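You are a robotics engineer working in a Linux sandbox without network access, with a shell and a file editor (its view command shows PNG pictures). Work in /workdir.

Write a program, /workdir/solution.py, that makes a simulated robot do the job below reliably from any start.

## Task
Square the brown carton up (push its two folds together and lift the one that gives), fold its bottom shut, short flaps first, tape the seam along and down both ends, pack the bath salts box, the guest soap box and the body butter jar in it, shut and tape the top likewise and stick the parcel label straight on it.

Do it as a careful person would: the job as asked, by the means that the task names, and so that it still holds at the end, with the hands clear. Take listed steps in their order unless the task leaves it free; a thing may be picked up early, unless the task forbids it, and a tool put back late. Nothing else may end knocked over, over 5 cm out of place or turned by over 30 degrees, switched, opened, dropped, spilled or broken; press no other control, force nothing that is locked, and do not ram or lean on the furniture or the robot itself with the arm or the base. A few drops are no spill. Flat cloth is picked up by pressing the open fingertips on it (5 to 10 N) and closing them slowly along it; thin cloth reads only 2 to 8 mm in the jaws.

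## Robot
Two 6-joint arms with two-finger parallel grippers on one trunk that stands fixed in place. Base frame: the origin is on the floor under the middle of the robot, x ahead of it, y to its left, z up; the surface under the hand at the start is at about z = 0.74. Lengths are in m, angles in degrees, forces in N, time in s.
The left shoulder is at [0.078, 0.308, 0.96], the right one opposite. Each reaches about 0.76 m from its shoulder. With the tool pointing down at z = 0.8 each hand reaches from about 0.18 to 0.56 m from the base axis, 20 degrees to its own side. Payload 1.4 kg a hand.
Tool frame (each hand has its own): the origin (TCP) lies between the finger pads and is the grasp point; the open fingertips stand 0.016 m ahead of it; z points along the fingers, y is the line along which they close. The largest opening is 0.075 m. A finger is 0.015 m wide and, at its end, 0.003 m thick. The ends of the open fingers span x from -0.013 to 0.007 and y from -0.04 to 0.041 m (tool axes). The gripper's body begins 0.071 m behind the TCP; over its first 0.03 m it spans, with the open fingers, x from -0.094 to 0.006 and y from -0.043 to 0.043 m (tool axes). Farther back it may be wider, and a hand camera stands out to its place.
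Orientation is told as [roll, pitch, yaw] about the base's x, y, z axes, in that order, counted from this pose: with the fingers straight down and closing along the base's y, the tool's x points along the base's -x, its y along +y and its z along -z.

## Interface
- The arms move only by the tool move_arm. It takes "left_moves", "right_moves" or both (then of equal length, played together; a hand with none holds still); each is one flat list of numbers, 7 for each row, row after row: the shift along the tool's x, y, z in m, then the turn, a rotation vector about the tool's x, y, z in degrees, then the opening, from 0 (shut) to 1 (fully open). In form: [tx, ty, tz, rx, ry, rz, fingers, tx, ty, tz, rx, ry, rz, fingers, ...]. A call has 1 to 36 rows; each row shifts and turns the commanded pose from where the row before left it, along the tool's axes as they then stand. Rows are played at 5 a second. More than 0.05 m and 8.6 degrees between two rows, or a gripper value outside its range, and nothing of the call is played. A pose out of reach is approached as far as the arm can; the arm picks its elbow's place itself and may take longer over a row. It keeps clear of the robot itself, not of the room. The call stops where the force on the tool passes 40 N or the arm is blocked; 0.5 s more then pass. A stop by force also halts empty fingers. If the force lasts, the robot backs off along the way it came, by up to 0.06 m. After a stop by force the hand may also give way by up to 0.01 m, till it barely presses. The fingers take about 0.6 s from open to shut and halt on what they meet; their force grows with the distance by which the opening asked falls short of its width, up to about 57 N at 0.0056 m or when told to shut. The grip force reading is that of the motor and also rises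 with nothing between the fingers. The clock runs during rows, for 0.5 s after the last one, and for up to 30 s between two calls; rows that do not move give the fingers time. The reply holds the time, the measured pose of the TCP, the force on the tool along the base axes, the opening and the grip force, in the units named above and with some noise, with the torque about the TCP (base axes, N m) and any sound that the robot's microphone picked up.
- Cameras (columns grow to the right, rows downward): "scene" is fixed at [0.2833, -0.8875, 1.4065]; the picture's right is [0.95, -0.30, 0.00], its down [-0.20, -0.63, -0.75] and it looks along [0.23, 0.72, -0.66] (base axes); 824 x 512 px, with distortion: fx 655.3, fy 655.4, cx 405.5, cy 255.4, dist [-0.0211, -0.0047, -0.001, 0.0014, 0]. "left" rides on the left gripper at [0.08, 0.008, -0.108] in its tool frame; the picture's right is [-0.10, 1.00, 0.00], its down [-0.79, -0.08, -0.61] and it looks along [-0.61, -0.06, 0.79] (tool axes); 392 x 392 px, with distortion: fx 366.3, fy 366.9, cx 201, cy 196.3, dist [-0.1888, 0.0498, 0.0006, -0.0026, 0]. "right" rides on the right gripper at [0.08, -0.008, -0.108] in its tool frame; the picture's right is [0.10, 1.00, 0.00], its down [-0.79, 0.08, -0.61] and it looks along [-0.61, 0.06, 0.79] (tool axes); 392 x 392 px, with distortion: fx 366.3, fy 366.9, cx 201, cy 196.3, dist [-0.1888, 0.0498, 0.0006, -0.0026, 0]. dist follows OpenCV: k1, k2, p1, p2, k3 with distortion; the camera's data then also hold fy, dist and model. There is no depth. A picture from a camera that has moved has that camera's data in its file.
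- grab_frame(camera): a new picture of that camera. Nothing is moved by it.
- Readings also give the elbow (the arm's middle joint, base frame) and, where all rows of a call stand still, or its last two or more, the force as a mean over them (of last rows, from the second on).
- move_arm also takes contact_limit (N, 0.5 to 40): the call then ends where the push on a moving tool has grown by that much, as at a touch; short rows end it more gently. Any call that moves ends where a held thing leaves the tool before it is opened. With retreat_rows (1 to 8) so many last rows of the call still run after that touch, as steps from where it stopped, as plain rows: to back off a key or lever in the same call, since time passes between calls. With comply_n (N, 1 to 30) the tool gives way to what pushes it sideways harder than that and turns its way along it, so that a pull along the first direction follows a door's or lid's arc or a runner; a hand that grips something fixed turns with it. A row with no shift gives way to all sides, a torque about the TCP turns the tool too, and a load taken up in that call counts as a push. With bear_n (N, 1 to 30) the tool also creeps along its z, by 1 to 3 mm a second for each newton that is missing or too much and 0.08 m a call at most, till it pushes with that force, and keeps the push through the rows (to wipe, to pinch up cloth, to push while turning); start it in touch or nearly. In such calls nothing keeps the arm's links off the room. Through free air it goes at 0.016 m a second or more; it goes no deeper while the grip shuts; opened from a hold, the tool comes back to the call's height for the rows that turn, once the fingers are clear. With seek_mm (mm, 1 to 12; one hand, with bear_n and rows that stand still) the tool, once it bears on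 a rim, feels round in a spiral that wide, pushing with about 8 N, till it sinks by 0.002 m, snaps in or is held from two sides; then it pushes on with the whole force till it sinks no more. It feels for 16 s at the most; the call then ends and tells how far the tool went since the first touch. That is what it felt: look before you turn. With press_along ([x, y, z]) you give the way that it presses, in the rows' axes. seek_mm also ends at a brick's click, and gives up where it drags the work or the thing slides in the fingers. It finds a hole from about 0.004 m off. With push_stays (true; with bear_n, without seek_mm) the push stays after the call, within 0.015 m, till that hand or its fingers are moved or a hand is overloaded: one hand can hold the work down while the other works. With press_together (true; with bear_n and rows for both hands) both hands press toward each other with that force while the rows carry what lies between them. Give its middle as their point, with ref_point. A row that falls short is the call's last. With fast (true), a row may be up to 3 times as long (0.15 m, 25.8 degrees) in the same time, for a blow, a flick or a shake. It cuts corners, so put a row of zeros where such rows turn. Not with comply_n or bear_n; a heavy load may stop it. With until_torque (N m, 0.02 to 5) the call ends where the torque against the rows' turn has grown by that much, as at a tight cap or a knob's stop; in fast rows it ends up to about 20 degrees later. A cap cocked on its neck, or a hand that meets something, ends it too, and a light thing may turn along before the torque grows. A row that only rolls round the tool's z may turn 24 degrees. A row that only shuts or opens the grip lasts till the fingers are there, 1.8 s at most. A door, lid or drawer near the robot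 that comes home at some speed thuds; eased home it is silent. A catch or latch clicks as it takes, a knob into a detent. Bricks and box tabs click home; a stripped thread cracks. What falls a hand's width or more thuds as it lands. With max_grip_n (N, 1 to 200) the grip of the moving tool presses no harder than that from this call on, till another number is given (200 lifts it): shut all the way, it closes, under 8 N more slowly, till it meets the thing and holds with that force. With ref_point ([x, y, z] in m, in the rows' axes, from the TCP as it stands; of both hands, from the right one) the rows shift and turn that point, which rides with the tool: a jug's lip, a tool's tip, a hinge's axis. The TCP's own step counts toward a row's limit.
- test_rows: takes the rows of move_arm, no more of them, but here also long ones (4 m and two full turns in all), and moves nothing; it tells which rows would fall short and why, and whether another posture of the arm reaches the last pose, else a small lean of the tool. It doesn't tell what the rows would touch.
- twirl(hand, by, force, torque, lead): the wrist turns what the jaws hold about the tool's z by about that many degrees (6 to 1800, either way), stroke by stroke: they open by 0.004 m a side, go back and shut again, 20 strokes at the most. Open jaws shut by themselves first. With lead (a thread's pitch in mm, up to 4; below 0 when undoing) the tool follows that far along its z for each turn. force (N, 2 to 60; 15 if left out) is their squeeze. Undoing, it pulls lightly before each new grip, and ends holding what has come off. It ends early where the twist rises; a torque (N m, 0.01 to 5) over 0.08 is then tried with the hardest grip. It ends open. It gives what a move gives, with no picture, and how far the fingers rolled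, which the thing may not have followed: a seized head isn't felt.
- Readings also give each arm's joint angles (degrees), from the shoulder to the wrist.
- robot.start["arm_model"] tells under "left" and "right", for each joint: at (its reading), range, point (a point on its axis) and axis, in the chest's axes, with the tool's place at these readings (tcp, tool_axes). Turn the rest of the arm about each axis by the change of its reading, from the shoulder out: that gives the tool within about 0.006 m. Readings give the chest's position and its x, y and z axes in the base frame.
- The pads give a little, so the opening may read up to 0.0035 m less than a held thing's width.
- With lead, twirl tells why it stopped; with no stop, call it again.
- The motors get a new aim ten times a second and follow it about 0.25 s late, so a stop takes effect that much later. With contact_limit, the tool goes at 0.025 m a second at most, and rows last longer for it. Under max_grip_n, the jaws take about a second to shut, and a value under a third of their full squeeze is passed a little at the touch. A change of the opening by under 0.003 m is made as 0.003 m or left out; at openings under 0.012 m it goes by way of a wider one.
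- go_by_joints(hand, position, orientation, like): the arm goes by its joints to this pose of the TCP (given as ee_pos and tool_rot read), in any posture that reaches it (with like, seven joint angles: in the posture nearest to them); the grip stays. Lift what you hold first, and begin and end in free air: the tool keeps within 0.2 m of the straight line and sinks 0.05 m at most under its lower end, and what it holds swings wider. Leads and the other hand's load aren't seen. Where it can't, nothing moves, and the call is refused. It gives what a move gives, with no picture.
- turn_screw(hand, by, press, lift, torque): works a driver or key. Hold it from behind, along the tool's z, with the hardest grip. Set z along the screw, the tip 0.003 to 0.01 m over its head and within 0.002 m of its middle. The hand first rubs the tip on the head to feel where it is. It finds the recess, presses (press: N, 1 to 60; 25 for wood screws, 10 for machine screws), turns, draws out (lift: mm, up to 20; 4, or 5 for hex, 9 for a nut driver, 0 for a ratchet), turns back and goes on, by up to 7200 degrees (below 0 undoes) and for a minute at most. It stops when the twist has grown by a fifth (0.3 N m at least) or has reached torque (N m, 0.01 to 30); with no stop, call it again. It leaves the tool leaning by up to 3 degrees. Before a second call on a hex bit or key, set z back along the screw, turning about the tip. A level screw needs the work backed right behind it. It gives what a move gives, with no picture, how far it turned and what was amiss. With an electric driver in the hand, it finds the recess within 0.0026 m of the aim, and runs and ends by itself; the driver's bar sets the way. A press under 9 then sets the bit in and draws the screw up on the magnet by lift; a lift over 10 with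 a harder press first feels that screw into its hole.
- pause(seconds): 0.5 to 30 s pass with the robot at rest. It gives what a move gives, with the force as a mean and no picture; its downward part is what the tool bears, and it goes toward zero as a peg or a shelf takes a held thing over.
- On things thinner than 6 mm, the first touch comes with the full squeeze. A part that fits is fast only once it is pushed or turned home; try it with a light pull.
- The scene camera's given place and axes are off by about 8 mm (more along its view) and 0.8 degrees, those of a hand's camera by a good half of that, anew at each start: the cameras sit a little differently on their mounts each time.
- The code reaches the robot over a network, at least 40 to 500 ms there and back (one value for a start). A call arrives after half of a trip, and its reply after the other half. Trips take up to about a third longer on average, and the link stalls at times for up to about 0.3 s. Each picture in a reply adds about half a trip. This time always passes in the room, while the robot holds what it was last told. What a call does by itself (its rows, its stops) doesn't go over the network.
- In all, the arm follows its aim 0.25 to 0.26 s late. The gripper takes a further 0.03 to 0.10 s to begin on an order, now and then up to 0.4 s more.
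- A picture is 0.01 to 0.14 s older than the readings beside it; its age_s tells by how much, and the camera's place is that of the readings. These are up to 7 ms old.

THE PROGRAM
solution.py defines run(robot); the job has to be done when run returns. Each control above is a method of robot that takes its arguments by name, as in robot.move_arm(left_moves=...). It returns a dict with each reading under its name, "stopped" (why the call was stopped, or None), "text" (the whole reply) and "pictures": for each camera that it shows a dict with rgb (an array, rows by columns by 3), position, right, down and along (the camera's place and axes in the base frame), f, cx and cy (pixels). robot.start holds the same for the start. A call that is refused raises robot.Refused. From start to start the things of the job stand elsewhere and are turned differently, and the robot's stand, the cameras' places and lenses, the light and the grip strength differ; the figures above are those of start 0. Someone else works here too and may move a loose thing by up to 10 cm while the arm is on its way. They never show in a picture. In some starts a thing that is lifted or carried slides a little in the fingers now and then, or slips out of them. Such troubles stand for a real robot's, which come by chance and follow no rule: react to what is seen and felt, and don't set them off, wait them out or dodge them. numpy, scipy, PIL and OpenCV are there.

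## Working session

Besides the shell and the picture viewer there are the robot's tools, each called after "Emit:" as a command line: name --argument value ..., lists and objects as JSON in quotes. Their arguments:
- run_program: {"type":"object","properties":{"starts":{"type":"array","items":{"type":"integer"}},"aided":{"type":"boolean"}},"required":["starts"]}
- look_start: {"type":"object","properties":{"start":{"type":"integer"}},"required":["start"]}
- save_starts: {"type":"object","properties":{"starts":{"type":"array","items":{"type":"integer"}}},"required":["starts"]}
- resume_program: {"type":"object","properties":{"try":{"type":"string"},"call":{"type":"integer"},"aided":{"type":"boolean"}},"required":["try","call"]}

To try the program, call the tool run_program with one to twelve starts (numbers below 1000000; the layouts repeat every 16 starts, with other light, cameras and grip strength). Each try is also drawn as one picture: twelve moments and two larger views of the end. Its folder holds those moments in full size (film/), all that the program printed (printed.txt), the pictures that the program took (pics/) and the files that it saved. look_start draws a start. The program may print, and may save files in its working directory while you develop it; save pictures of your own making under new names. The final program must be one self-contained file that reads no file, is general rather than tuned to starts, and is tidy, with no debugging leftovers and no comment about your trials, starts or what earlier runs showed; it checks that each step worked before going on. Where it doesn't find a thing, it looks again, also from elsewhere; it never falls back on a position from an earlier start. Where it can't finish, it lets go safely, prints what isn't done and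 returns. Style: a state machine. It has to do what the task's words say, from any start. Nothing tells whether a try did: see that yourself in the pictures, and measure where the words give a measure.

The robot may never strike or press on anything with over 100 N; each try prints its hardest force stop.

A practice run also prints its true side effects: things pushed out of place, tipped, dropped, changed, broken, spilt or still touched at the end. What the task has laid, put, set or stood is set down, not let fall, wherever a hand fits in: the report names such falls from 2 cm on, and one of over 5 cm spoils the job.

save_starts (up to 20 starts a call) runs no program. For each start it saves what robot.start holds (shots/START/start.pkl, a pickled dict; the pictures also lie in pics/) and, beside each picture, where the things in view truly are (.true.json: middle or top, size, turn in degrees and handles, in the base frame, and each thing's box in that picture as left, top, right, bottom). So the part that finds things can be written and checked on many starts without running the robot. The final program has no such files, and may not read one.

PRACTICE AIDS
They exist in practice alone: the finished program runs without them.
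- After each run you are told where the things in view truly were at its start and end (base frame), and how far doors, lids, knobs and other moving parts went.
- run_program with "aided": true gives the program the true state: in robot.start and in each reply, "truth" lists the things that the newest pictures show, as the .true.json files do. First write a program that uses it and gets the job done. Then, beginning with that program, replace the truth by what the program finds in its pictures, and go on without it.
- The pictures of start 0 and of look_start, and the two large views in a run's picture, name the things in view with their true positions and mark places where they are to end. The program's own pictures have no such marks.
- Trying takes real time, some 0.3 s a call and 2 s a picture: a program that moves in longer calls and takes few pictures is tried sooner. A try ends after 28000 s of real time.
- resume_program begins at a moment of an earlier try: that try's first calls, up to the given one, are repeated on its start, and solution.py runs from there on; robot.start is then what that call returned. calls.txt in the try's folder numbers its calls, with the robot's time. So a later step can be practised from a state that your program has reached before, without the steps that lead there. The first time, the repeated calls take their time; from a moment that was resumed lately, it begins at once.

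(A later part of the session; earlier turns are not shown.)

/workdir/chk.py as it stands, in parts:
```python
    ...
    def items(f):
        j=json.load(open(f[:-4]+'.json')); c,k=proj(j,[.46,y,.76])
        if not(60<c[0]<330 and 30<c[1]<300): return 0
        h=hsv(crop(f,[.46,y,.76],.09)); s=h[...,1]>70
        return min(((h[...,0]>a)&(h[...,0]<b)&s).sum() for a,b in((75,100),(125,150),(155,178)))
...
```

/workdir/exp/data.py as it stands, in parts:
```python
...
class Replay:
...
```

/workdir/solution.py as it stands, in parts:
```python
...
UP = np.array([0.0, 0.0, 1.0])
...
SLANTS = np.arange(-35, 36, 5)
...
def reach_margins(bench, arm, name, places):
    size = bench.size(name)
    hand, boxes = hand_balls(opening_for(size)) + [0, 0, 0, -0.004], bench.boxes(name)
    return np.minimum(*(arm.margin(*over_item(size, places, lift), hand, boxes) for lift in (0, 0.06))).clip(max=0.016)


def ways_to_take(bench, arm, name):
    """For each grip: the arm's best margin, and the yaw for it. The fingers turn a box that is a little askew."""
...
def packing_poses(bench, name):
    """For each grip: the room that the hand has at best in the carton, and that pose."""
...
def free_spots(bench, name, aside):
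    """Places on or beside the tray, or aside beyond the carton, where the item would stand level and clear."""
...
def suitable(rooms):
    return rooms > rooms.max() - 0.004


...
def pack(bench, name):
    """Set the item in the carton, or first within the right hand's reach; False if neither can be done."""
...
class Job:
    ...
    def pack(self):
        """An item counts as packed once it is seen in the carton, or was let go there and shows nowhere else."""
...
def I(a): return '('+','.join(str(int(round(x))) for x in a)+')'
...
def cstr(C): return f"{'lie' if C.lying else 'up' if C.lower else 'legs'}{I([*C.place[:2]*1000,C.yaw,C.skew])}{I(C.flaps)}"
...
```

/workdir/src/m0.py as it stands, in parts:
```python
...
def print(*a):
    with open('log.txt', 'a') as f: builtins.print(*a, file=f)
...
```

Emit:
run_program --starts '[80,82,83,86,87,88,107,109,90,110]' --aided true

```text
start 80: the program ran to its end; ended at 1905 s after 1083 calls; force stops 0; side effects: none; picture: runs/129_start80/film.png
truly, at the start (base frame, m): bath salts box middle [0.547, 0.049, 0.763], turned -89.0 degrees; brown carton inside top [0.455, -0.234, 0.828], turned -100.0 degrees; guest soap box middle [0.452, 0.089, 0.759], turned -89.0 degrees; body butter jar middle [0.454, -0.008, 0.764], turned -89.0 degrees; parcel label middle [0.674, 0.067, 0.815], turned -96.0 degrees; brown carton front bottom flap middle [0.406, -0.225, 0.742], turned to 0.0 degrees (shut 90.0, open 0.0); brown carton left bottom flap middle [0.417, -0.191, 0.749], turned to 0.0 degrees (shut 90.0, open 0.0); brown carton back bottom flap middle [0.376, -0.392, 0.752], turned to 0.0 degrees (shut 90.0, open 0.0); brown carton right bottom flap middle [0.374, -0.427, 0.745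], turned to -0.0 degrees (shut 90.0, open 0.0); brown carton left wall middle [0.505, -0.207, 0.749], turned to 2.0 degrees (shut 90.0, open 0.0); brown carton back wall middle [0.469, -0.409, 0.752], turned to 178.0 degrees (shut 90.0, open 0.0); brown carton right wall middle [0.462, -0.443, 0.745], turned to 2.0 degrees (shut 90.0, open 0.0); brown carton left top flap middle [0.594, -0.223, 0.749], turned to 0.0 degrees (shut 90.0, open 0.0); brown carton front top flap middle [0.591, -0.258, 0.742], turned to 0.0 degrees (shut 90.0, open 0.0); brown carton back top flap middle [0.561, -0.425, 0.752], turned to 0.0 degrees (shut 90.0, open 0.0); brown carton right top flap middle [0.551, -0.459, 0.745], turned to -0.0 degrees (shut 90.0, open 0.0)
truly, at the end (base frame, m): brown carton middle [0.548, -0.233, 0.792], turned -89.0 degrees; parcel label middle [0.42, -0.235, 0.845], turned -179.0 degrees; brown carton right top flap middle [0.462, -0.313, 0.839], turned to 89.8 degrees (shut 90.0, open 0.0); brown carton back top flap middle [0.417, -0.235, 0.843], turned to 90.1 degrees (shut 90.0, open 0.0); brown carton right wall middle [0.463, -0.356, 0.792], turned to 90.3 degrees (shut 90.0, open 0.0); brown carton front top flap middle [0.504, -0.234, 0.843], turned to 90.1 degrees (shut 90.0, open 0.0); brown carton back wall middle [0.374, -0.236, 0.792], turned to 89.7 degrees (shut 90.0, open 0.0); brown carton left top flap middle [0.459, -0.156, 0.839], turned to 89.8 degrees (shut 90.0, open 0.0); brown carton left wall middle [0.459, -0.113, 0.792], turned to 90.3 degrees (shut 90.0, open 0.0); blue tape gun middle [0.511, -0.629, 0.769], turned 1.0 degrees
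truly, parts that move: brown carton front bottom flap turns from 90 (shut) to 0 (open) degrees: 0 at the start, -2.1 to 90.3 on the way, 90 at the end; brown carton left bottom flap turns from 90 (shut) to 0 (open) degrees: 0 at the start, -0.5 to 107.8 on the way, 89.7 at the end; brown carton back bottom flap turns from 90 (shut) to 0 (open) degrees: 0 at the start, -13.2 to 90.3 on the way, 90 at the end; brown carton right bottom flap turns from 90 (shut) to 0 (open) degrees: -0 at the start, -0 to 107.6 on the way, 89.7 at the end; brown carton left wall turns from 90 (shut) to 0 (open) degrees: 2 at the start, 2 to 135 on the way, 90.3 at the end; brown carton back wall turns from 90 (shut) to 0 (open) degrees: 178 at the start, 45 to 178 on the way, 89.7 at the end; brown carton right wall turns from 90 (shut) to 0 (open) degrees: 2 at the start, 2 to 135 on the way, 90.3 at the end; brown carton left top flap turns from 90 (shut) to 0 (open) degrees: 0 at the start, 0 to 109.4 on the way, 89.8 at the end

start 82: the program ran to its end; ended at 1950 s after 1092 calls; force stops 0; side effects: none; picture: runs/129_start82/film.png
truly, at the start (base frame, m): brown carton middle [0.509, -0.158, 0.742], turned -108.0 degrees; bath salts box middle [0.54, 0.1, 0.763], turned -90.0 degrees; brown carton inside top [0.467, -0.144, 0.828], turned -108.0 degrees; guest soap box middle [0.445, 0.142, 0.759], turned -90.0 degrees; body butter jar middle [0.445, 0.045, 0.764], turned -90.0 degrees; parcel label middle [0.655, 0.108, 0.815], turned -97.0 degrees; brown carton front bottom flap middle [0.42, -0.129, 0.742], turned to 0.0 degrees (shut 90.0, open 0.0); brown carton left bottom flap middle [0.434, -0.097, 0.749], turned to 0.0 degrees (shut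 90.0, open 0.0); brown carton back bottom flap middle [0.368, -0.291, 0.752], turned to 0.0 degrees (shut 90.0, open 0.0); brown carton left wall middle [0.52, -0.124, 0.749], turned to 2.0 degrees (shut 90.0, open 0.0); brown carton back wall middle [0.458, -0.32, 0.752], turned to 178.0 degrees (shut 90.0, open 0.0); brown carton left top flap middle [0.605, -0.151, 0.749], turned to 0.0 degrees (shut 90.0, open 0.0); brown carton front top flap middle [0.599, -0.186, 0.742], turned to 0.0 degrees (shut 90.0, open 0.0); toiletries tray middle [0.49, 0.1, 0.745], turned -90.0 degrees; brown carton back top flap middle [0.547, -0.348, 0.752], turned to 0.0 degrees (shut 90.0, open 0.0)
truly, at the end (base frame, m): brown carton middle [0.561, -0.179, 0.792], turned -88.0 degrees; parcel label middle [0.434, -0.187, 0.845], turned -179.0 degrees; brown carton right top flap middle [0.477, -0.261, 0.839], turned to 89.9 degrees (shut 90.0, open 0.0); brown carton right wall middle [0.478, -0.304, 0.792], turned to 89.9 degrees (shut 90.0, open 0.0); brown carton back top flap middle [0.43, -0.184, 0.843], turned to 90.1 degrees (shut 90.0, open 0.0); brown carton back wall middle [0.387, -0.185, 0.792], turned to 90.1 degrees (shut 90.0, open 0.0); brown carton front top flap middle [0.517, -0.181, 0.843], turned to 90.1 degrees (shut 90.0, open 0.0); brown carton left top flap middle [0.471, -0.104, 0.839], turned to 89.9 degrees (shut 90.0, open 0.0); blue tape gun middle [0.517, -0.578, 0.769], turned -18.0 degrees; brown carton left wall middle [0.469, -0.06, 0.792], turned to 89.9 degrees (shut 90.0, open 0.0); toiletries tray middle [0.491, 0.103, 0.745], turned -91.0 degrees
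truly, parts that move: brown carton front bottom flap turns from 90 (shut) to 0 (open) degrees: 0 at the start, -4.2 to 90.3 on the way, 90 at the end; brown carton left bottom flap turns from 90 (shut) to 0 (open) degrees: 0 at the start, 0 to 100.3 on the way, 89.7 at the end; brown carton back bottom flap turns from 90 (shut) to 0 (open) degrees: 0 at the start, -7.7 to 90.3 on the way, 90 at the end; brown carton left wall turns from 90 (shut) to 0 (open) degrees: 2 at the start, 2 to 135 on the way, 89.9 at the end; brown carton back wall turns from 90 (shut) to 0 (open) degrees: 178 at the start, 45 to 178 on the way, 90.1 at the end; brown carton left top flap turns from 90 (shut) to 0 (open) degrees: 0 at the start, 0 to 108.5 on the way, 89.9 at the end; brown carton front top flap turns from 90 (shut) to 0 (open) degrees: 0 at the start, -1.2 to 90.3 on the way, 90.1 at the end; brown carton back top flap turns from 90 (shut) to 0 (open) degrees: 0 at the start, -3.2 to 90.2 on the way, 90.1 at the end

start 83: the program ran to its end; ended at 2060 s after 1111 calls; force stops 0; side effects: none; picture: runs/129_start83/film.png
truly, at the start (base frame, m): brown carton middle [0.46, -0.155, 0.742], turned -90.0 degrees; bath salts box middle [0.473, 0.074, 0.763], turned -156.0 degrees; brown carton inside top [0.415, -0.155, 0.828], turned -90.0 degrees; guest soap box middle [0.473, 0.177, 0.759], turned -156.0 degrees; body butter jar middle [0.384, 0.138, 0.764], turned -156.0 degrees; parcel label middle [0.634, 0.07, 0.815], turned -90.0 degrees; toiletries tray middle [0.453, 0.119, 0.745], turned -156.0 degrees; brown carton left bottom flap middle [0.37, -0.12, 0.749], turned to 0.0 degrees (shut 90.0, open 0.0); brown carton front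 bottom flap middle [0.366, -0.155, 0.742], turned to 0.0 degrees (shut 90.0, open 0.0); brown carton left wall middle [0.46, -0.12, 0.749], turned to 2.0 degrees (shut 90.0, open 0.0); brown carton back bottom flap middle [0.366, -0.325, 0.752], turned to 0.0 degrees (shut 90.0, open 0.0); brown carton right bottom flap middle [0.37, -0.36, 0.745], turned to -0.0 degrees (shut 90.0, open 0.0); brown carton back wall middle [0.46, -0.325, 0.752], turned to 178.0 degrees (shut 90.0, open 0.0); brown carton left top flap middle [0.55, -0.12, 0.749], turned to 0.0 degrees (shut 90.0, open 0.0); brown carton front top flap middle [0.554, -0.155, 0.742], turned to 0.0 degrees (shut 90.0, open 0.0); brown carton right wall middle [0.46, -0.36, 0.745], turned to 2.0 degrees (shut 90.0, open 0.0)
truly, at the end (base frame, m): brown carton middle [0.549, -0.201, 0.792], turned -89.0 degrees; parcel label middle [0.42, -0.205, 0.845], turned -179.0 degrees; brown carton right top flap middle [0.464, -0.281, 0.839], turned to 89.7 degrees (shut 90.0, open 0.0); brown carton back top flap middle [0.419, -0.203, 0.843], turned to 89.8 degrees (shut 90.0, open 0.0); brown carton right wall middle [0.464, -0.324, 0.792], turned to 89.9 degrees (shut 90.0, open 0.0); brown carton front top flap middle [0.506, -0.201, 0.843], turned to 90.0 degrees (shut 90.0, open 0.0); brown carton back wall middle [0.375, -0.204, 0.792], turned to 90.1 degrees (shut 90.0, open 0.0); brown carton left top flap middle [0.461, -0.124, 0.839], turned to 89.7 degrees (shut 90.0, open 0.0); blue tape gun middle [0.49, -0.573, 0.769], turned 0.0 degrees; brown carton left wall middle [0.46, -0.08, 0.792], turned to 89.9 degrees (shut 90.0, open 0.0); toiletries tray middle [0.453, 0.119, 0.745], turned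 -156.0 degrees
truly, parts that move: brown carton left bottom flap turns from 90 (shut) to 0 (open) degrees: 0 at the start, -0.4 to 104.2 on the way, 89.7 at the end; brown carton front bottom flap turns from 90 (shut) to 0 (open) degrees: 0 at the start, -4.7 to 90.3 on the way, 90 at the end; brown carton left wall turns from 90 (shut) to 0 (open) degrees: 2 at the start, 2 to 135 on the way, 89.9 at the end; brown carton back bottom flap turns from 90 (shut) to 0 (open) degrees: 0 at the start, -11.9 to 90.3 on the way, 90 at the end; brown carton right bottom flap turns from 90 (shut) to 0 (open) degrees: -0 at the start, -0 to 109.7 on the way, 89.7 at the end; brown carton back wall turns from 90 (shut) to 0 (open) degrees: 178 at the start, 45 to 178 on the way, 90.1 at the end; brown carton left top flap turns from 90 (shut) to 0 (open) degrees: 0 at the start, 0 to 110.6 on the way, 89.7 at the end; brown carton front top flap turns from 90 (shut) to 0 (open) degrees: 0 at the start, -3.1 to 90.2 on the way, 90 at the end
short_flaps: the short flaps jam

start 86: the program ran to its end; ended at 2176 s after 1144 calls; force stops 0; side effects: none; picture: runs/129_start86/film.png
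truly, at the start (base frame, m): brown carton middle [0.374, -0.185, 0.742], turned -92.0 degrees; bath salts box middle [0.44, 0.097, 0.763], turned -87.0 degrees; brown carton inside top [0.33, -0.183, 0.828], turned -92.0 degrees; guest soap box middle [0.343, 0.133, 0.759], turned -87.0 degrees; body butter jar middle [0.349, 0.036, 0.764], turned -87.0 degrees; parcel label middle [0.562, 0.106, 0.815], turned -91.0 degrees; brown carton left bottom flap middle [0.285, -0.147, 0.749], turned to 0.0 degrees (shut 90.0, open 0.0); brown carton front bottom flap middle [0.28, -0.182, 0.742], turned to 0.0 degrees (shut 90.0, open 0.0); brown carton left wall middle [0.375, -0.15, 0.749], turned to 2.0 degrees (shut 90.0, open 0.0); brown carton left top flap middle [0.465, -0.152, 0.749], turned to 0.0 degrees (shut 90.0, open 0.0); brown carton front top flap middle [0.468, -0.187, 0.742], turned to 0.0 degrees (shut 90.0, open 0.0); brown carton back bottom flap middle [0.276, -0.352, 0.752], turned to 0.0 degrees (shut 90.0, open 0.0); brown carton back wall middle [0.369, -0.355, 0.752], turned to 178.0 degrees (shut 90.0, open 0.0); brown carton back top flap middle [0.463, -0.357, 0.752], turned to 0.0 degrees (shut 90.0, open 0.0); toiletries tray middle [0.39, 0.094, 0.745], turned -87.0 degrees; label feeder middle [0.588, 0.105, 0.777], turned -91.0 degrees
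truly, at the end (base frame, m): brown carton middle [0.533, -0.194, 0.792], turned -89.0 degrees; parcel label middle [0.407, -0.197, 0.845], turned -179.0 degrees; brown carton right top flap middle [0.448, -0.275, 0.839], turned to 89.8 degrees (shut 90.0, open 0.0); brown carton right wall middle [0.449, -0.318, 0.792], turned to 89.8 degrees (shut 90.0, open 0.0); brown carton back top flap middle [0.402, -0.197, 0.843], turned to 90.1 degrees (shut 90.0, open 0.0); brown carton front top flap middle [0.49, -0.195, 0.843], turned to 90.1 degrees (shut 90.0, open 0.0); brown carton back wall middle [0.359, -0.198, 0.792], turned to 90.2 degrees (shut 90.0, open 0.0); brown carton left top flap middle [0.444, -0.117, 0.839], turned to 89.8 degrees (shut 90.0, open 0.0); blue tape gun middle [0.45, -0.587, 0.769], turned -7.0 degrees; brown carton left wall middle [0.443, -0.074, 0.792], turned to 89.8 degrees (shut 90.0, open 0.0); toiletries tray middle [0.391, 0.094, 0.745], turned -87.0 degrees; label feeder middle [0.588, 0.105, 0.777], turned -91.0 degrees
truly, parts that move: brown carton left bottom flap turns from 90 (shut) to 0 (open) degrees: 0 at the start, -5.2 to 106.5 on the way, 89.7 at the end; brown carton front bottom flap turns from 90 (shut) to 0 (open) degrees: 0 at the start, -3 to 90.3 on the way, 90 at the end; brown carton left wall turns from 90 (shut) to 0 (open) degrees: 2 at the start, 2 to 135 on the way, 89.8 at the end; brown carton left top flap turns from 90 (shut) to 0 (open) degrees: 0 at the start, 0 to 106.8 on the way, 89.8 at the end; brown carton front top flap turns from 90 (shut) to 0 (open) degrees: 0 at the start, -5.9 to 90.3 on the way, 90.1 at the end; brown carton back bottom flap turns from 90 (shut) to 0 (open) degrees: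 0 at the start, -4.7 to 90.3 on the way, 90 at the end; brown carton back wall turns from 90 (shut) to 0 (open) degrees: 178 at the start, 45 to 178 on the way, 90.2 at the end; brown carton back top flap turns from 90 (shut) to 0 (open) degrees: 0 at the start, -4.7 to 90.3 on the way, 90.1 at the end
short_flaps: the short flaps jam

start 87: the program ran to its end; ended at 2113 s after 1037 calls; force stops 0; side effects: none; picture: runs/129_start87/film.png
truly, at the start (base frame, m): brown carton middle [0.41, -0.155, 0.742], turned -90.0 degrees; bath salts box middle [0.416, 0.141, 0.763], turned -5.0 degrees; brown carton inside top [0.365, -0.155, 0.828], turned -90.0 degrees; guest soap box middle [0.366, 0.05, 0.759], turned -5.0 degrees; body butter jar middle [0.463, 0.042, 0.764], turned -5.0 degrees; parcel label middle [0.584, 0.07, 0.815], turned -90.0 degrees; brown carton front bottom flap middle [0.316, -0.155, 0.742], turned to 0.0 degrees (shut 90.0, open 0.0); brown carton back bottom flap middle [0.316, -0.325, 0.752], turned to 0.0 degrees (shut 90.0, open 0.0); brown carton left bottom flap middle [0.32, -0.12, 0.749], turned to 0.0 degrees (shut 90.0, open 0.0); brown carton back wall middle [0.41, -0.325, 0.752], turned to 178.0 degrees (shut 90.0, open 0.0); brown carton left wall middle [0.41, -0.12, 0.749], turned to 2.0 degrees (shut 90.0, open 0.0); brown carton right bottom flap middle [0.32, -0.36, 0.745], turned to -0.0 degrees (shut 90.0, open 0.0); brown carton right wall middle [0.41, -0.36, 0.745], turned to 2.0 degrees (shut 90.0, open 0.0); brown carton front top flap middle [0.504, -0.155, 0.742], turned to 0.0 degrees (shut 90.0, open 0.0); brown carton back top flap middle [0.504, -0.325, 0.752], turned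 to 0.0 degrees (shut 90.0, open 0.0); brown carton left top flap middle [0.5, -0.12, 0.749], turned to 0.0 degrees (shut 90.0, open 0.0)
truly, at the end (base frame, m): brown carton middle [0.531, -0.2, 0.792], turned -88.0 degrees; parcel label middle [0.405, -0.206, 0.845], turned -178.0 degrees; brown carton right top flap middle [0.447, -0.281, 0.839], turned to 89.8 degrees (shut 90.0, open 0.0); brown carton back top flap middle [0.4, -0.204, 0.843], turned to 89.9 degrees (shut 90.0, open 0.0); brown carton right wall middle [0.448, -0.324, 0.792], turned to 89.9 degrees (shut 90.0, open 0.0); brown carton front top flap middle [0.488, -0.201, 0.843], turned to 90.0 degrees (shut 90.0, open 0.0); brown carton back wall middle [0.357, -0.206, 0.792], turned to 90.1 degrees (shut 90.0, open 0.0); brown carton left top flap middle [0.441, -0.124, 0.839], turned to 89.8 degrees (shut 90.0, open 0.0); blue tape gun middle [0.434, -0.574, 0.769], turned 0.0 degrees; brown carton left wall middle [0.44, -0.081, 0.792], turned to 89.9 degrees (shut 90.0, open 0.0); toiletries tray middle [0.411, 0.094, 0.745], turned -5.0 degrees; carton leaflet middle [0.72, -0.24, 0.873], turned -90.0 degrees
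truly, parts that move: brown carton front bottom flap turns from 90 (shut) to 0 (open) degrees: 0 at the start, -3.7 to 90.3 on the way, 90 at the end; brown carton back bottom flap turns from 90 (shut) to 0 (open) degrees: 0 at the start, -10.7 to 90.3 on the way, 90 at the end; brown carton left bottom flap turns from 90 (shut) to 0 (open) degrees: 0 at the start, -1.4 to 101.8 on the way, 89.7 at the end; brown carton back wall turns from 90 (shut) to 0 (open) degrees: 178 at the start, 45 to 178 on the way, 90.1 at the end; brown carton left wall turns from 90 (shut) to 0 (open) degrees: 2 at the start, 2 to 135 on the way, 89.9 at the end; brown carton right bottom flap turns from 90 (shut) to 0 (open) degrees: -0 at the start, -0 to 108.6 on the way, 89.7 at the end; brown carton right wall turns from 90 (shut) to 0 (open) degrees: 2 at the start, 2 to 135 on the way, 89.9 at the end; brown carton front top flap turns from 90 (shut) to 0 (open) degrees: 0 at the start, -1.5 to 90.3 on the way, 90 at the end

start 88: the program ran to its end; ended at 1827 s after 1134 calls; force stops 0; side effects: none; picture: runs/129_start88/film.png
truly, at the start (base frame, m): brown carton middle [0.489, -0.187, 0.742], turned -89.0 degrees; bath salts box middle [0.554, 0.103, 0.763], turned -86.0 degrees; brown carton inside top [0.445, -0.187, 0.828], turned -89.0 degrees; guest soap box middle [0.457, 0.139, 0.759], turned -86.0 degrees; body butter jar middle [0.463, 0.042, 0.764], turned -86.0 degrees; parcel label middle [0.664, 0.054, 0.815], turned -90.0 degrees; brown carton front bottom flap middle [0.395, -0.188, 0.742], turned to 0.0 degrees (shut 90.0, open 0.0); brown carton left bottom flap middle [0.399, -0.153, 0.749], turned to 0.0 degrees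 (shut 90.0, open 0.0); brown carton back bottom flap middle [0.398, -0.358, 0.752], turned to 0.0 degrees (shut 90.0, open 0.0); brown carton left wall middle [0.488, -0.151, 0.749], turned to 2.0 degrees (shut 90.0, open 0.0); brown carton right bottom flap middle [0.403, -0.393, 0.745], turned to -0.0 degrees (shut 90.0, open 0.0); brown carton back wall middle [0.492, -0.356, 0.752], turned to 178.0 degrees (shut 90.0, open 0.0); brown carton right wall middle [0.493, -0.392, 0.745], turned to 2.0 degrees (shut 90.0, open 0.0); brown carton left top flap middle [0.578, -0.15, 0.749], turned to 0.0 degrees (shut 90.0, open 0.0); brown carton front top flap middle [0.583, -0.185, 0.742], turned to 0.0 degrees (shut 90.0, open 0.0); brown carton back top flap middle [0.586, -0.355, 0.752], turned to 0.0 degrees (shut 90.0, open 0.0)
truly, at the end (base frame, m): brown carton middle [0.551, -0.189, 0.792], turned -90.0 degrees; parcel label middle [0.428, -0.19, 0.845], turned 180.0 degrees; brown carton right top flap middle [0.465, -0.268, 0.839], turned to 89.8 degrees (shut 90.0, open 0.0); brown carton right wall middle [0.465, -0.311, 0.792], turned to 89.8 degrees (shut 90.0, open 0.0); brown carton back top flap middle [0.42, -0.19, 0.843], turned to 90.1 degrees (shut 90.0, open 0.0); brown carton back wall middle [0.377, -0.19, 0.792], turned to 90.2 degrees (shut 90.0, open 0.0); brown carton front top flap middle [0.508, -0.189, 0.843], turned to 90.1 degrees (shut 90.0, open 0.0); brown carton left top flap middle [0.464, -0.111, 0.839], turned to 89.8 degrees (shut 90.0, open 0.0); blue tape gun middle [0.533, -0.55, 0.769], turned 11.0 degrees; brown carton left wall middle [0.463, -0.068, 0.792], turned to 89.8 degrees (shut 90.0, open 0.0); toiletries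 tray middle [0.505, 0.1, 0.745], turned -87.0 degrees
truly, parts that move: brown carton front bottom flap turns from 90 (shut) to 0 (open) degrees: 0 at the start, -2.5 to 90.3 on the way, 90 at the end; brown carton left bottom flap turns from 90 (shut) to 0 (open) degrees: 0 at the start, 0 to 107.4 on the way, 89.7 at the end; brown carton back bottom flap turns from 90 (shut) to 0 (open) degrees: 0 at the start, -9.9 to 90.3 on the way, 90 at the end; brown carton left wall turns from 90 (shut) to 0 (open) degrees: 2 at the start, 2 to 135 on the way, 89.8 at the end; brown carton right bottom flap turns from 90 (shut) to 0 (open) degrees: -0 at the start, -0 to 107.4 on the way, 89.7 at the end; brown carton back wall turns from 90 (shut) to 0 (open) degrees: 178 at the start, 45 to 178 on the way, 90.2 at the end; brown carton right wall turns from 90 (shut) to 0 (open) degrees: 2 at the start, 2 to 135 on the way, 89.8 at the end; brown carton left top flap turns from 90 (shut) to 0 (open) degrees: 0 at the start, 0 to 110.7 on the way, 89.8 at the end
label: the label has been moved

start 107: the program ran to its end; ended at 1537 s after 776 calls; force stops 0; side effects: none; picture: runs/129_start107/film.png
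truly, at the start (base frame, m): brown carton middle [0.496, -0.181, 0.742], turned -87.0 degrees; bath salts box middle [0.504, 0.071, 0.763], turned -165.0 degrees; brown carton inside top [0.451, -0.183, 0.828], turned -87.0 degrees; guest soap box middle [0.52, 0.173, 0.759], turned -165.0 degrees; body butter jar middle [0.426, 0.149, 0.764], turned -165.0 degrees; parcel label middle [0.678, 0.088, 0.815], turned -78.0 degrees; brown carton left bottom flap middle [0.404, -0.15, 0.749], turned to 0.0 degrees (shut 90.0, open 0.0); brown carton front bottom flap middle [0.402, -0.186, 0.742], turned to 0.0 degrees (shut 90.0, open 0.0); brown carton left wall middle [0.494, -0.146, 0.749], turned to 2.0 degrees (shut 90.0, open 0.0); brown carton back bottom flap middle [0.411, -0.355, 0.752], turned to 0.0 degrees (shut 90.0, open 0.0); brown carton left top flap middle [0.583, -0.141, 0.749], turned to 0.0 degrees (shut 90.0, open 0.0); brown carton back wall middle [0.505, -0.35, 0.752], turned to 178.0 degrees (shut 90.0, open 0.0); brown carton front top flap middle [0.589, -0.175, 0.742], turned to 0.0 degrees (shut 90.0, open 0.0); toiletries tray middle [0.491, 0.119, 0.745], turned -165.0 degrees
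truly, at the end (base frame, m): brown carton middle [0.381, -0.232, 0.792], turned 90.0 degrees; bath salts box middle [0.452, 0.082, 0.763], turned 105.0 degrees; guest soap box middle [0.52, 0.173, 0.759], turned -165.0 degrees; body butter jar middle [0.485, -0.464, 0.76], turned -168.0 degrees; parcel label middle [0.678, 0.088, 0.815], turned -78.0 degrees; brown carton left top flap middle [0.468, -0.353, 0.882], turned to 0.0 degrees (shut 90.0, open 0.0); brown carton front top flap middle [0.381, -0.232, 0.886], turned to 0.7 degrees (shut 90.0, open 0.0); brown carton left wall middle [0.468, -0.353, 0.792], turned to 89.8 degrees (shut 90.0, open 0.0); brown carton back top flap middle [0.555, -0.231, 0.886], turned to -0.3 degrees (shut 90.0, open 0.0); brown carton left bottom flap middle [0.468, -0.31, 0.746], turned to 89.9 degrees (shut 90.0, open 0.0); brown carton right top flap middle [0.467, -0.11, 0.882], turned to -0.0 degrees (shut 90.0, open 0.0); brown carton front bottom flap middle [0.424, -0.232, 0.742], turned to 90.2 degrees (shut 90.0, open 0.0); brown carton back wall middle [0.554, -0.231, 0.792], turned to 90.2 degrees (shut 90.0, open 0.0); blue tape gun middle [0.442, -0.591, 0.769], turned 18.0 degrees; brown carton back bottom flap middle [0.511, -0.231, 0.742], turned to 90.2 degrees (shut 90.0, open 0.0); brown carton right wall middle [0.467, -0.11, 0.792], turned to 89.8 degrees (shut 90.0, open 0.0)
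truly, parts that move: brown carton left bottom flap turns from 90 (shut) to 0 (open) degrees: 0 at the start, 0 to 110.8 on the way, 89.9 at the end; brown carton front bottom flap turns from 90 (shut) to 0 (open) degrees: 0 at the start, -2 to 90.3 on the way, 90.2 at the end; brown carton left wall turns from 90 (shut) to 0 (open) degrees: 2 at the start, 2 to 135 on the way, 89.8 at the end; brown carton back bottom flap turns from 90 (shut) to 0 (open) degrees: 0 at the start, -10.2 to 90.3 on the way, 90.2 at the end; brown carton left top flap turns from 90 (shut) to 0 (open) degrees: 0 at the start, 0 to 0 on the way, 0 at the end; brown carton back wall turns from 90 (shut) to 0 (open) degrees: 178 at the start, 45 to 178 on the way, 90.2 at the end; brown carton front top flap turns from 90 (shut) to 0 (open) degrees: 0 at the start, -0.9 to 5.5 on the way, 0.7 at the end; brown carton back top flap turns from 90 (shut) to 0 (open) degrees: 0 at the start, -2.4 to 7.3 on the way, -0.3 at the end
pack: stopped in row 4 (left hand): the held thing left the tool; the commanded pose is now the 
Not done: shutting and taping the top, putting the tape gun back, sticking the label on, packing the

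start 109: the program ran to its end; ended at 2004 s after 1108 calls; force stops 0; side effects: none; picture: runs/129_start109/film.png
truly, at the start (base frame, m): brown carton middle [0.538, -0.282, 0.742], turned -82.0 degrees; bath salts box middle [0.559, -0.007, 0.763], turned -87.0 degrees; brown carton inside top [0.494, -0.288, 0.828], turned -82.0 degrees; guest soap box middle [0.462, 0.031, 0.759], turned -87.0 degrees; body butter jar middle [0.466, -0.066, 0.764], turned -87.0 degrees; parcel label middle [0.676, -0.039, 0.815], turned -87.0 degrees; brown carton left bottom flap middle [0.444, -0.259, 0.749], turned to 0.0 degrees (shut 90.0, open 0.0); brown carton front bottom flap middle [0.445, -0.295, 0.742], turned to 0.0 degrees (shut 90.0, open 0.0); brown carton back bottom flap middle [0.469, -0.463, 0.752], turned to 0.0 degrees (shut 90.0, open 0.0); brown carton left wall middle [0.533, -0.247, 0.749], turned to 2.0 degrees (shut 90.0, open 0.0); brown carton back wall middle [0.562, -0.45, 0.752], turned to 178.0 degrees (shut 90.0, open 0.0); brown carton left top flap middle [0.622, -0.234, 0.749], turned to 0.0 degrees (shut 90.0, open 0.0); brown carton front top flap middle [0.631, -0.269, 0.742], turned to 0.0 degrees (shut 90.0, open 0.0)
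truly, at the end (base frame, m): brown carton middle [0.561, -0.297, 0.792], turned -89.0 degrees; parcel label middle [0.435, -0.299, 0.845], turned 179.0 degrees; brown carton back top flap middle [0.43, -0.297, 0.843], turned to 90.1 degrees (shut 90.0, open 0.0); brown carton right top flap middle [0.475, -0.376, 0.839], turned to 89.8 degrees (shut 90.0, open 0.0); brown carton back wall middle [0.387, -0.298, 0.792], turned to 89.7 degrees (shut 90.0, open 0.0); brown carton front top flap middle [0.517, -0.297, 0.843], turned to 90.0 degrees (shut 90.0, open 0.0); brown carton right wall middle [0.475, -0.419, 0.792], turned to 90.3 degrees (shut 90.0, open 0.0); brown carton left top flap middle [0.472, -0.219, 0.839], turned to 89.8 degrees (shut 90.0, open 0.0); brown carton left wall middle [0.472, -0.175, 0.792], turned to 90.3 degrees (shut 90.0, open 0.0); blue tape gun middle [0.538, -0.67, 0.769], turned -25.0 degrees
truly, parts that move: brown carton left bottom flap turns from 90 (shut) to 0 (open) degrees: 0 at the start, 0 to 104.7 on the way, 89.7 at the end; brown carton front bottom flap turns from 90 (shut) to 0 (open) degrees: 0 at the start, -1.9 to 90.3 on the way, 90 at the end; brown carton back bottom flap turns from 90 (shut) to 0 (open) degrees: 0 at the start, -5.2 to 90.1 on the way, 90 at the end; brown carton left wall turns from 90 (shut) to 0 (open) degrees: 2 at the start, 2 to 135 on the way, 90.3 at the end; brown carton back wall turns from 90 (shut) to 0 (open) degrees: 178 at the start, 45 to 178 on the way, 89.7 at the end; brown carton left top flap turns from 90 (shut) to 0 (open) degrees: 0 at the start, 0 to 112 on the way, 89.8 at the end; brown carton front top flap turns from 90 (shut) to 0 (open) degrees: 0 at the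 start, -2.2 to 90.3 on the way, 90 at the end; brown carton back top flap turns from 90 (shut) to 0 (open) degrees: 0 at the start, -1.2 to 90.1 on the way, 90.1 at the end

start 90: the program ran to its end; ended at 1863 s after 1110 calls; force stops 0; side effects: none; picture: runs/129_start90/film.png
truly, at the start (base frame, m): brown carton middle [0.408, -0.124, 0.742], turned -81.0 degrees; bath salts box middle [0.49, 0.15, 0.763], turned -90.0 degrees; brown carton inside top [0.364, -0.131, 0.829], turned -81.0 degrees; guest soap box middle [0.395, 0.192, 0.759], turned -90.0 degrees; body butter jar middle [0.395, 0.095, 0.764], turned -90.0 degrees; parcel label middle [0.63, 0.138, 0.815], turned -90.0 degrees; brown carton left bottom flap middle [0.314, -0.104, 0.749], turned to 0.1 degrees (shut 90.0, open 0.0); brown carton front bottom flap middle [0.316, -0.139, 0.742], turned to -0.0 degrees (shut 90.0, open 0.0); brown carton left wall middle [0.403, -0.089, 0.749], turned to 2.0 degrees (shut 90.0, open 0.0); brown carton back bottom flap middle [0.344, -0.307, 0.752], turned to 0.1 degrees (shut 90.0, open 0.0); brown carton left top flap middle [0.491, -0.075, 0.749], turned to 0.1 degrees (shut 90.0, open 0.0); brown carton front top flap middle [0.501, -0.109, 0.742], turned to -0.0 degrees (shut 90.0, open 0.0); brown carton back wall middle [0.436, -0.292, 0.752], turned to 178.0 degrees (shut 90.0, open 0.0); brown carton right bottom flap middle [0.353, -0.341, 0.745], turned to -0.1 degrees (shut 90.0, open 0.0); toiletries tray middle [0.44, 0.15, 0.745], turned -90.0 degrees; brown carton right wall middle [0.442, -0.326, 0.745], turned to 2.0 degrees (shut 90.0, open 0.0)
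truly, at the end (base frame, m): brown carton middle [0.531, -0.134, 0.792], turned -90.0 degrees; parcel label middle [0.404, -0.137, 0.845], turned -180.0 degrees; brown carton right top flap middle [0.444, -0.214, 0.839], turned to 89.9 degrees (shut 90.0, open 0.0); brown carton right wall middle [0.445, -0.257, 0.792], turned to 89.9 degrees (shut 90.0, open 0.0); brown carton back top flap middle [0.4, -0.135, 0.843], turned to 90.2 degrees (shut 90.0, open 0.0); brown carton front top flap middle [0.487, -0.134, 0.843], turned to 90.2 degrees (shut 90.0, open 0.0); brown carton back wall middle [0.357, -0.136, 0.792], turned to 90.1 degrees (shut 90.0, open 0.0); blue tape gun middle [0.494, -0.561, 0.769], turned 28.0 degrees; toiletries tray middle [0.44, 0.15, 0.745], turned -90.0 degrees; brown carton left top flap middle [0.443, -0.056, 0.839], turned to 89.9 degrees (shut 90.0, open 0.0); brown carton left wall middle [0.443, -0.013, 0.792], turned to 89.9 degrees (shut 90.0, open 0.0)
truly, parts that move: brown carton left bottom flap turns from 90 (shut) to 0 (open) degrees: 0.1 at the start, -1.7 to 99.8 on the way, 89.7 at the end; brown carton front bottom flap turns from 90 (shut) to 0 (open) degrees: -0 at the start, -3.9 to 90.3 on the way, 90 at the end; brown carton left wall turns from 90 (shut) to 0 (open) degrees: 2 at the start, 2 to 135 on the way, 89.9 at the end; brown carton back bottom flap turns from 90 (shut) to 0 (open) degrees: 0.1 at the start, -9.1 to 90.3 on the way, 90 at the end; brown carton left top flap turns from 90 (shut) to 0 (open) degrees: 0.1 at the start, 0.1 to 107.8 on the way, 89.9 at the end; brown carton front top flap turns from 90 (shut) to 0 (open) degrees: -0 at the start, -0.9 to 90.3 on the way, 90.2 at the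 end; brown carton back wall turns from 90 (shut) to 0 (open) degrees: 178 at the start, 45 to 178 on the way, 90.1 at the end; brown carton right bottom flap turns from 90 (shut) to 0 (open) degrees: -0.1 at the start, -0.1 to 106.3 on the way, 89.7 at the end
label: the label has been moved

start 110: the program ran to its end; ended at 1774 s after 1070 calls; force stops 0; side effects: none; picture: runs/129_start110/film.png
truly, at the start (base frame, m): brown carton middle [0.51, -0.205, 0.742], turned -90.0 degrees; bath salts box middle [0.54, 0.05, 0.763], turned -90.0 degrees; brown carton inside top [0.465, -0.205, 0.828], turned -90.0 degrees; guest soap box middle [0.445, 0.092, 0.759], turned -90.0 degrees; body butter jar middle [0.445, -0.005, 0.764], turned -90.0 degrees; parcel label middle [0.684, 0.02, 0.815], turned -90.0 degrees; brown carton left bottom flap middle [0.42, -0.17, 0.749], turned to 0.0 degrees (shut 90.0, open 0.0); brown carton front bottom flap middle [0.416, -0.205, 0.742], turned to 0.0 degrees (shut 90.0, open 0.0); brown carton left wall middle [0.51, -0.17, 0.749], turned to 2.0 degrees (shut 90.0, open 0.0); brown carton back bottom flap middle [0.416, -0.375, 0.752], turned to 0.0 degrees (shut 90.0, open 0.0); toiletries tray middle [0.49, 0.05, 0.745], turned -90.0 degrees; brown carton right bottom flap middle [0.42, -0.41, 0.745], turned to -0.0 degrees (shut 90.0, open 0.0); brown carton back wall middle [0.51, -0.375, 0.752], turned to 178.0 degrees (shut 90.0, open 0.0); brown carton left top flap middle [0.6, -0.17, 0.749], turned to 0.0 degrees (shut 90.0, open 0.0); brown carton right wall middle [0.51, -0.41, 0.745], turned to 2.0 degrees (shut 90.0, open 0.0); brown carton front top flap middle [0.604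, -0.205, 0.742], turned to 0.0 degrees (shut 90.0, open 0.0)
truly, at the end (base frame, m): brown carton middle [0.538, -0.226, 0.792], turned -86.0 degrees; parcel label middle [0.413, -0.237, 0.845], turned -176.0 degrees; brown carton right top flap middle [0.458, -0.312, 0.839], turned to 89.9 degrees (shut 90.0, open 0.0); brown carton back top flap middle [0.408, -0.237, 0.843], turned to 90.1 degrees (shut 90.0, open 0.0); brown carton right wall middle [0.461, -0.355, 0.792], turned to 89.9 degrees (shut 90.0, open 0.0); brown carton front top flap middle [0.495, -0.23, 0.843], turned to 90.1 degrees (shut 90.0, open 0.0); brown carton back wall middle [0.365, -0.24, 0.792], turned to 90.1 degrees (shut 90.0, open 0.0); brown carton left top flap middle [0.446, -0.155, 0.839], turned to 89.9 degrees (shut 90.0, open 0.0); brown carton left wall middle [0.442, -0.112, 0.792], turned to 89.9 degrees (shut 90.0, open 0.0); blue tape gun middle [0.542, -0.618, 0.769], turned 1.0 degrees; toiletries tray middle [0.49, 0.05, 0.745], turned -90.0 degrees
truly, parts that move: brown carton left bottom flap turns from 90 (shut) to 0 (open) degrees: 0 at the start, -1 to 109 on the way, 89.7 at the end; brown carton front bottom flap turns from 90 (shut) to 0 (open) degrees: 0 at the start, -2.9 to 90.3 on the way, 90 at the end; brown carton left wall turns from 90 (shut) to 0 (open) degrees: 2 at the start, 2 to 135 on the way, 89.9 at the end; brown carton back bottom flap turns from 90 (shut) to 0 (open) degrees: 0 at the start, -10.8 to 90.3 on the way, 90 at the end; brown carton right bottom flap turns from 90 (shut) to 0 (open) degrees: -0 at the start, -0 to 107.4 on the way, 89.7 at the end; brown carton back wall turns from 90 (shut) to 0 (open) degrees: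 178 at the start, 45 to 178 on the way, 90.1 at the end; brown carton left top flap turns from 90 (shut) to 0 (open) degrees: 0 at the start, 0 to 108.4 on the way, 89.9 at the end; brown carton right wall turns from 90 (shut) to 0 (open) degrees: 2 at the start, 2 to 135 on the way, 89.9 at the end
```

```bash
cd /workdir; grep -nE "^SEE|^rooms|^relay|PRINT|^==|CONFIRM|width" runs/129_start107/log.txt | sed -n '/== pack/,$p' | cut -c1-170 | sed -E 's/\(-?[0-9]+(,-?[0-9]+){14}\) //' | head -90; grep -h "^IN " runs/129*/log.txt | grep "salts.*soap.*jar" | awk 'NR%3==0' | head -20
```

```text
384:== pack 496 t=1009
387:SEE salts 0 (1,-1,0) [0.97 1.  ] miss(1,-1,0) tilt0
388:rooms salts (14,-14,-89) direct -142
391:SEE jar 0 (1,-1,1) [1.   0.84] miss(2,-1,0) tilt0
392:relay right jar (479,-465,225) -30 16 16 [False]
397:CONFIRM jar (1,4,0) [0.97 0.35] miss(2,2,0) tilt0
400:width 0.0485
407:== pack 524 t=1066
410:SEE salts 0 (0,0,0) [0.97 1.  ] miss(1,-1,0) tilt0
411:rooms salts (14,-14,-89) direct -142
412:relay left salts (449,83,105) -5 4 4 [False]
417:CONFIRM salts (-4,0,0) [0.91 0.65] miss(-3,-2,0) tilt0
420:width 0.0519
427:== pack 546 t=1110
430:SEE salts 0 (1,5,0) [0.96 0.82] miss(1,0,0) tilt0
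431:rooms salts (14,-14,-89) direct -63
432:relay left salts (449,83,105) 0 6 5 [False]
437:CONFIRM salts (0,-1,0) [0.95 0.55] miss(1,-2,0) tilt0
440:width 0.0519
447:== pack 568 t=1145
450:SEE salts 0 (3,0,0) [0.98 0.91] miss(1,0,0) tilt0
451:rooms salts (14,-14,-89) direct -53
452:relay left salts (449,83,105) 0 6 5 [False]
457:CONFIRM salts (0,-1,0) [0.92 0.55] miss(1,-1,0) tilt0
460:width 0.0519
467:== pack 590 t=1187
470:SEE salts 0 (3,-1,0) [0.95 0.89] miss(0,0,0) tilt0
471:rooms salts (14,-14,-89) direct -53
472:relay left salts (449,83,105) 0 6 5 [False]
477:CONFIRM salts (0,-2,0) [0.89 0.52] miss(0,-2,0) tilt0
480:width 0.0519
482:PRINT pack: stopped in row 4 (left hand): the held thing left the tool; the commanded pose is now the measured one
483:== recover 607 t=1217
487:== judge 610 t=1224
491:== pack 618 t=1237
494:SEE salts 0 (6,-1,-180) [0.88 0.45] miss(1,0,0) tilt0
495:rooms salts (14,-14,-89) direct -62
496:relay left salts (449,83,105) 0 6 5 [False]
501:CONFIRM salts (0,-1,180) [0.9  0.52] miss(0,-1,0) tilt0
504:width 0.0519
511:== pack 640 t=1284
514:SEE salts 0 (3,0,0) [0.96 0.93] miss(1,-1,0) tilt0
515:rooms salts (14,-14,-89) direct -55
516:relay left salts (449,83,105) 0 6 5 [False]
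521:CONFIRM salts (0,-1,0) [0.9  0.52] miss(1,-2,0) tilt0
524:width 0.0519
531:== pack 662 t=1324
534:SEE salts 0 (1,1,0) [0.95 0.82] miss(1,-1,0) tilt0
535:rooms salts (14,-14,-89) direct -52
536:relay left salts (449,83,105) 0 6 5 [False]
541:CONFIRM salts (0,-1,0) [0.92 0.52] miss(1,-2,0) tilt0
544:width 0.052
551:== pack 684 t=1364
554:SEE salts 0 (1,4,0) [0.97 0.93] miss(1,0,0) tilt0
555:rooms salts (14,-14,-89) direct -62
556:relay left salts (449,83,105) 0 6 5 [False]
561:CONFIRM salts (0,-2,0) [0.92 0.52] miss(1,-2,0) tilt0
564:width 0.0519
571:== pack 706 t=1400
574:SEE salts 0 (1,3,0) [0.97 0.87] miss(1,-1,0) tilt0
575:rooms salts (14,-14,-89) direct -58
576:relay left salts (449,83,105) 0 6 5 [False]
581:CONFIRM salts (0,-1,0) [0.92 0.52] miss(1,-2,0) tilt0
584:width 0.0519
591:== pack 728 t=1442
594:SEE salts 0 (1,1,0) [0.99 0.92] miss(2,-1,0) tilt0
595:rooms salts (14,-14,-89) direct -52
596:relay left salts (449,83,105) 0 6 5 [False]
601:CONFIRM salts (0,-1,0) [0.9  0.52] miss(1,-2,0) tilt0
604:width 0.0519
611:== pack 750 t=1485
614:SEE salts 0 (2,0,0) [0.97 0.92] miss(1,-1,0) tilt0
615:rooms salts (14,-14,-89) direct -52
616:relay left salts (449,83,105) 0 6 5 [False]
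621:CONFIRM salts (0,-1,0) [0.93 0.53] miss(1,-2,0) tilt0
624:width 0.0519
631:== give_up 772 t=1529
632:PRINT Not done: shutting and taping the top, putting the tape gun back, sticking the label on, packing the salts, packing the soap, packing the jar
635:== finish 774 t=1534
IN salts(1,44,26)t0 soap(-45,-35,22)t0 jar(44,-36,27)t0
IN salts(-2,43,26)t0 soap(-42,-37,22)t0 jar(233,-65,20)t0
IN salts(-2,40,26)t0 soap(199,16,15)t0 jar(231,-78,20)t0
IN salts(-3,47,26)t0 soap(-44,-36,22)t0 jar(45,-37,27)t0
IN salts(3,43,26)t0 soap(-42,-37,22)t0 jar(50,-36,27)t0
IN salts(-1,42,26)t0 soap(-44,-37,22)t0 jar(241,-66,20)t0
IN salts(-1,43,26)t0 soap(-45,-36,22)t0 jar(44,-36,27)t0
IN salts(-6,43,26)t0 soap(-42,-37,22)t0 jar(-278,-102,24)t0
IN salts(-6,43,26)t0 soap(-44,-37,22)t0 jar(45,-36,27)t0
IN salts(-3,39,26)t0 soap(-282,-90,19)t0 jar(-276,7,24)t0
IN salts(-2,45,26)t0 soap(-40,-33,22)t0 jar(44,-36,27)t0
IN salts(0,43,26)t0 soap(-45,-37,22)t0 jar(49,-37,27)t0
IN salts(-1,43,26)t0 soap(-42,-36,22)t0 jar(-330,-55,24)t0
```

```bash
cd /workdir && cp final_v1.py solution.py && cat > exp/d107.py <<'EOF'
from data import *
R=Replay('/workdir/runs/129_start107')
job=R.job('/workdir/runs/129_start107/mark_0524-pack.pkl'); b=job.bench; L,Rr=job.hands.left,job.hands.right
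print(cstr(b.carton),{k:I(v*[1000,1000,1]) for k,v in b.places.items()},np.round(2*Rr.errors[:6],1),np.round(2*L.errors[:6],1))
for gone in (0,1):
    if gone: del b.places['soap']
    spots=free_spots(b,'salts',False); grips=suitable(packing_poses(b,'salts')[0]); takes,yaws=ways_to_take(b,L,'salts')
    print(len(spots),SLANTS[grips],I(takes*1000))
    put=np.minimum(takes,reach_margins(b,L,'salts',spots)).max(1)
    re=lambda d:np.max([reach_margins(b,Rr,'salts',spots+d+t*UP)[:,grips] for t in (0,180)],(0,2))
    r0,r1=re(np.zeros(3)),re(np.array([.005,.005,0]))
    for i in np.argsort(-np.minimum(put,r0))[:6]: print(I(spots[i]*[1000,1000,1]),I([put[i]*1e3,r0[i]*1e3,r1[i]*1e3]))
    print()
    for i in np.argsort(-np.minimum(r1,r0))[:40:4]: print(I(spots[i]*[1000,1000,1]),I([put[i]*1e3,r0[i]*1e3,r1[i]*1e3]))
EOF
cd exp; python3 -W ignore d107.py; cd ..; grep -hA22 "^relay" runs/12[69]*/log.txt runs/127*/log.txt | grep -E "^relay|^rooms" | sed -E 's/\(-?[0-9]+(,-?[0-9]+){14}\) \([-0-9,]+\)//' | paste -sd' ' | sed 's/relay/\nrelay/g' | grep -v "right" | awk '{print $2,$3,$4,$5,$6,$7,$NF}' | grep salts | sort | uniq | paste - - - | cut -c1-170
```

```text
up(466,-230,-90,90)(1,-1,-1,-1) {'salts': '(502,72,15)', 'soap': '(518,176,14)', 'label': '(675,90,12)', 'tray': '(489,123,14)', 'leaflet': '(697,-221,-11)', 'gun': '(360,-635,18)', 'jar': '(479,-465,225)'} [-0.9 -1.7  1.1 -0.1 -3.  -0.1] [-0.8 -0.5 -0.7  1.4 -0.5  0.9]
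138 [5] (14,14,14,14,14,14,14,-79,-73,-68,-64,-61,-58,-57,-56)
(434,83,105) (14,5,5)
(449,83,105) (14,5,-97)
(434,98,105) (14,0,-76)
(449,-52,180) (-10,-10,-96)
(434,98,285) (-70,0,-76)
(449,83,285) (-78,5,-97)

(434,83,105) (14,5,5)
(449,-52,0) (-112,-10,-96)
(434,113,90) (14,-119,-119)
(494,68,180) (14,-127,-127)
(464,98,0) (-180,-108,-136)
(434,113,105) (14,-105,-149)
(449,98,285) (-68,-115,-158)
(479,-52,180) (-10,-166,-165)
(494,-52,180) (-10,-170,-170)
(464,83,195) (14,-178,-178)
712 [5] (14,14,14,14,14,14,14,-79,-73,-68,-64,-61,-58,-57,-56)
(434,83,105) (14,5,5)
(449,83,105) (14,5,-97)
(434,98,105) (14,0,-76)
(449,-52,180) (-10,-10,-96)
(434,98,285) (-70,0,-76)
(449,83,285) (-78,5,-97)

(434,83,105) (14,5,5)
(449,-52,180) (-10,-10,-96)
(464,83,90) (14,-100,-100)
(449,98,270) (13,-109,-109)
(479,68,180) (14,-122,-122)
(434,128,90) (14,-123,-127)
(449,113,90) (14,-114,-131)
(464,98,90) (14,-105,-141)
(434,113,105) (14,-105,-149)
(449,98,285) (-68,-115,-158)
left salts (354,-64,15) 5 2 2 8	left salts (383,129,165) -15 12 12 12	left salts (400,-4,165) 0 16 16 16
left salts (421,73,165) 0 15 15 14	left salts (441,61,120) 5 14 14 14	left salts (449,83,105) -5 4 4 -63
left salts (449,83,105) 0 6 5 -52	left salts (449,83,105) 0 6 5 -53	left salts (449,83,105) 0 6 5 -55
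left salts (449,83,105) 0 6 5 -58	left salts (449,83,105) 0 6 5 -62	left salts (449,83,105) 0 6 5 [False]
left salts (450,78,105) 0 6 6 3	left salts (450,78,105) 0 8 8 4	left salts (452,42,165) 0 7 7 7
left salts (471,-27,105) -35 10 10 14	left salts (471,24,105) -30 13 13 14	salts (385,52,165) 0 16 16 [False] 14
salts (388,-10,180) 0 16 16 [False] [False]	salts (423,76,165) 0 15 15 [False] 14	salts (440,55,120) 5 14 14 [False] 14
salts (441,-104,165) -35 7 7 [False] [False]	salts (441,61,120) 5 14 14 [False] 13	salts (442,75,105) -5 11 11 [False] 13
salts (444,53,120) 5 14 14 [False] 14	salts (448,84,105) -5 6 6 [False] 6	salts (452,76,105) -20 7 7 [ 10
salts (455,46,150) 0 14 14 [False] 14	salts (455,46,150) 0 14 14 [False] [False]	salts (455,71,165) -25 3 3 [False] 7
salts (455,71,165) 0 15 15 [False] 14	salts (455,71,165) 0 4 4 [False] 8	salts (469,-25,105) -35 10 10 [False] 14
salts (471,-28,105) -35 11 11 [False] 14	salts (483,24,105) -30 13 13 [False] 14	salts (516,-28,90) -35 13 13 [False] [False]
```

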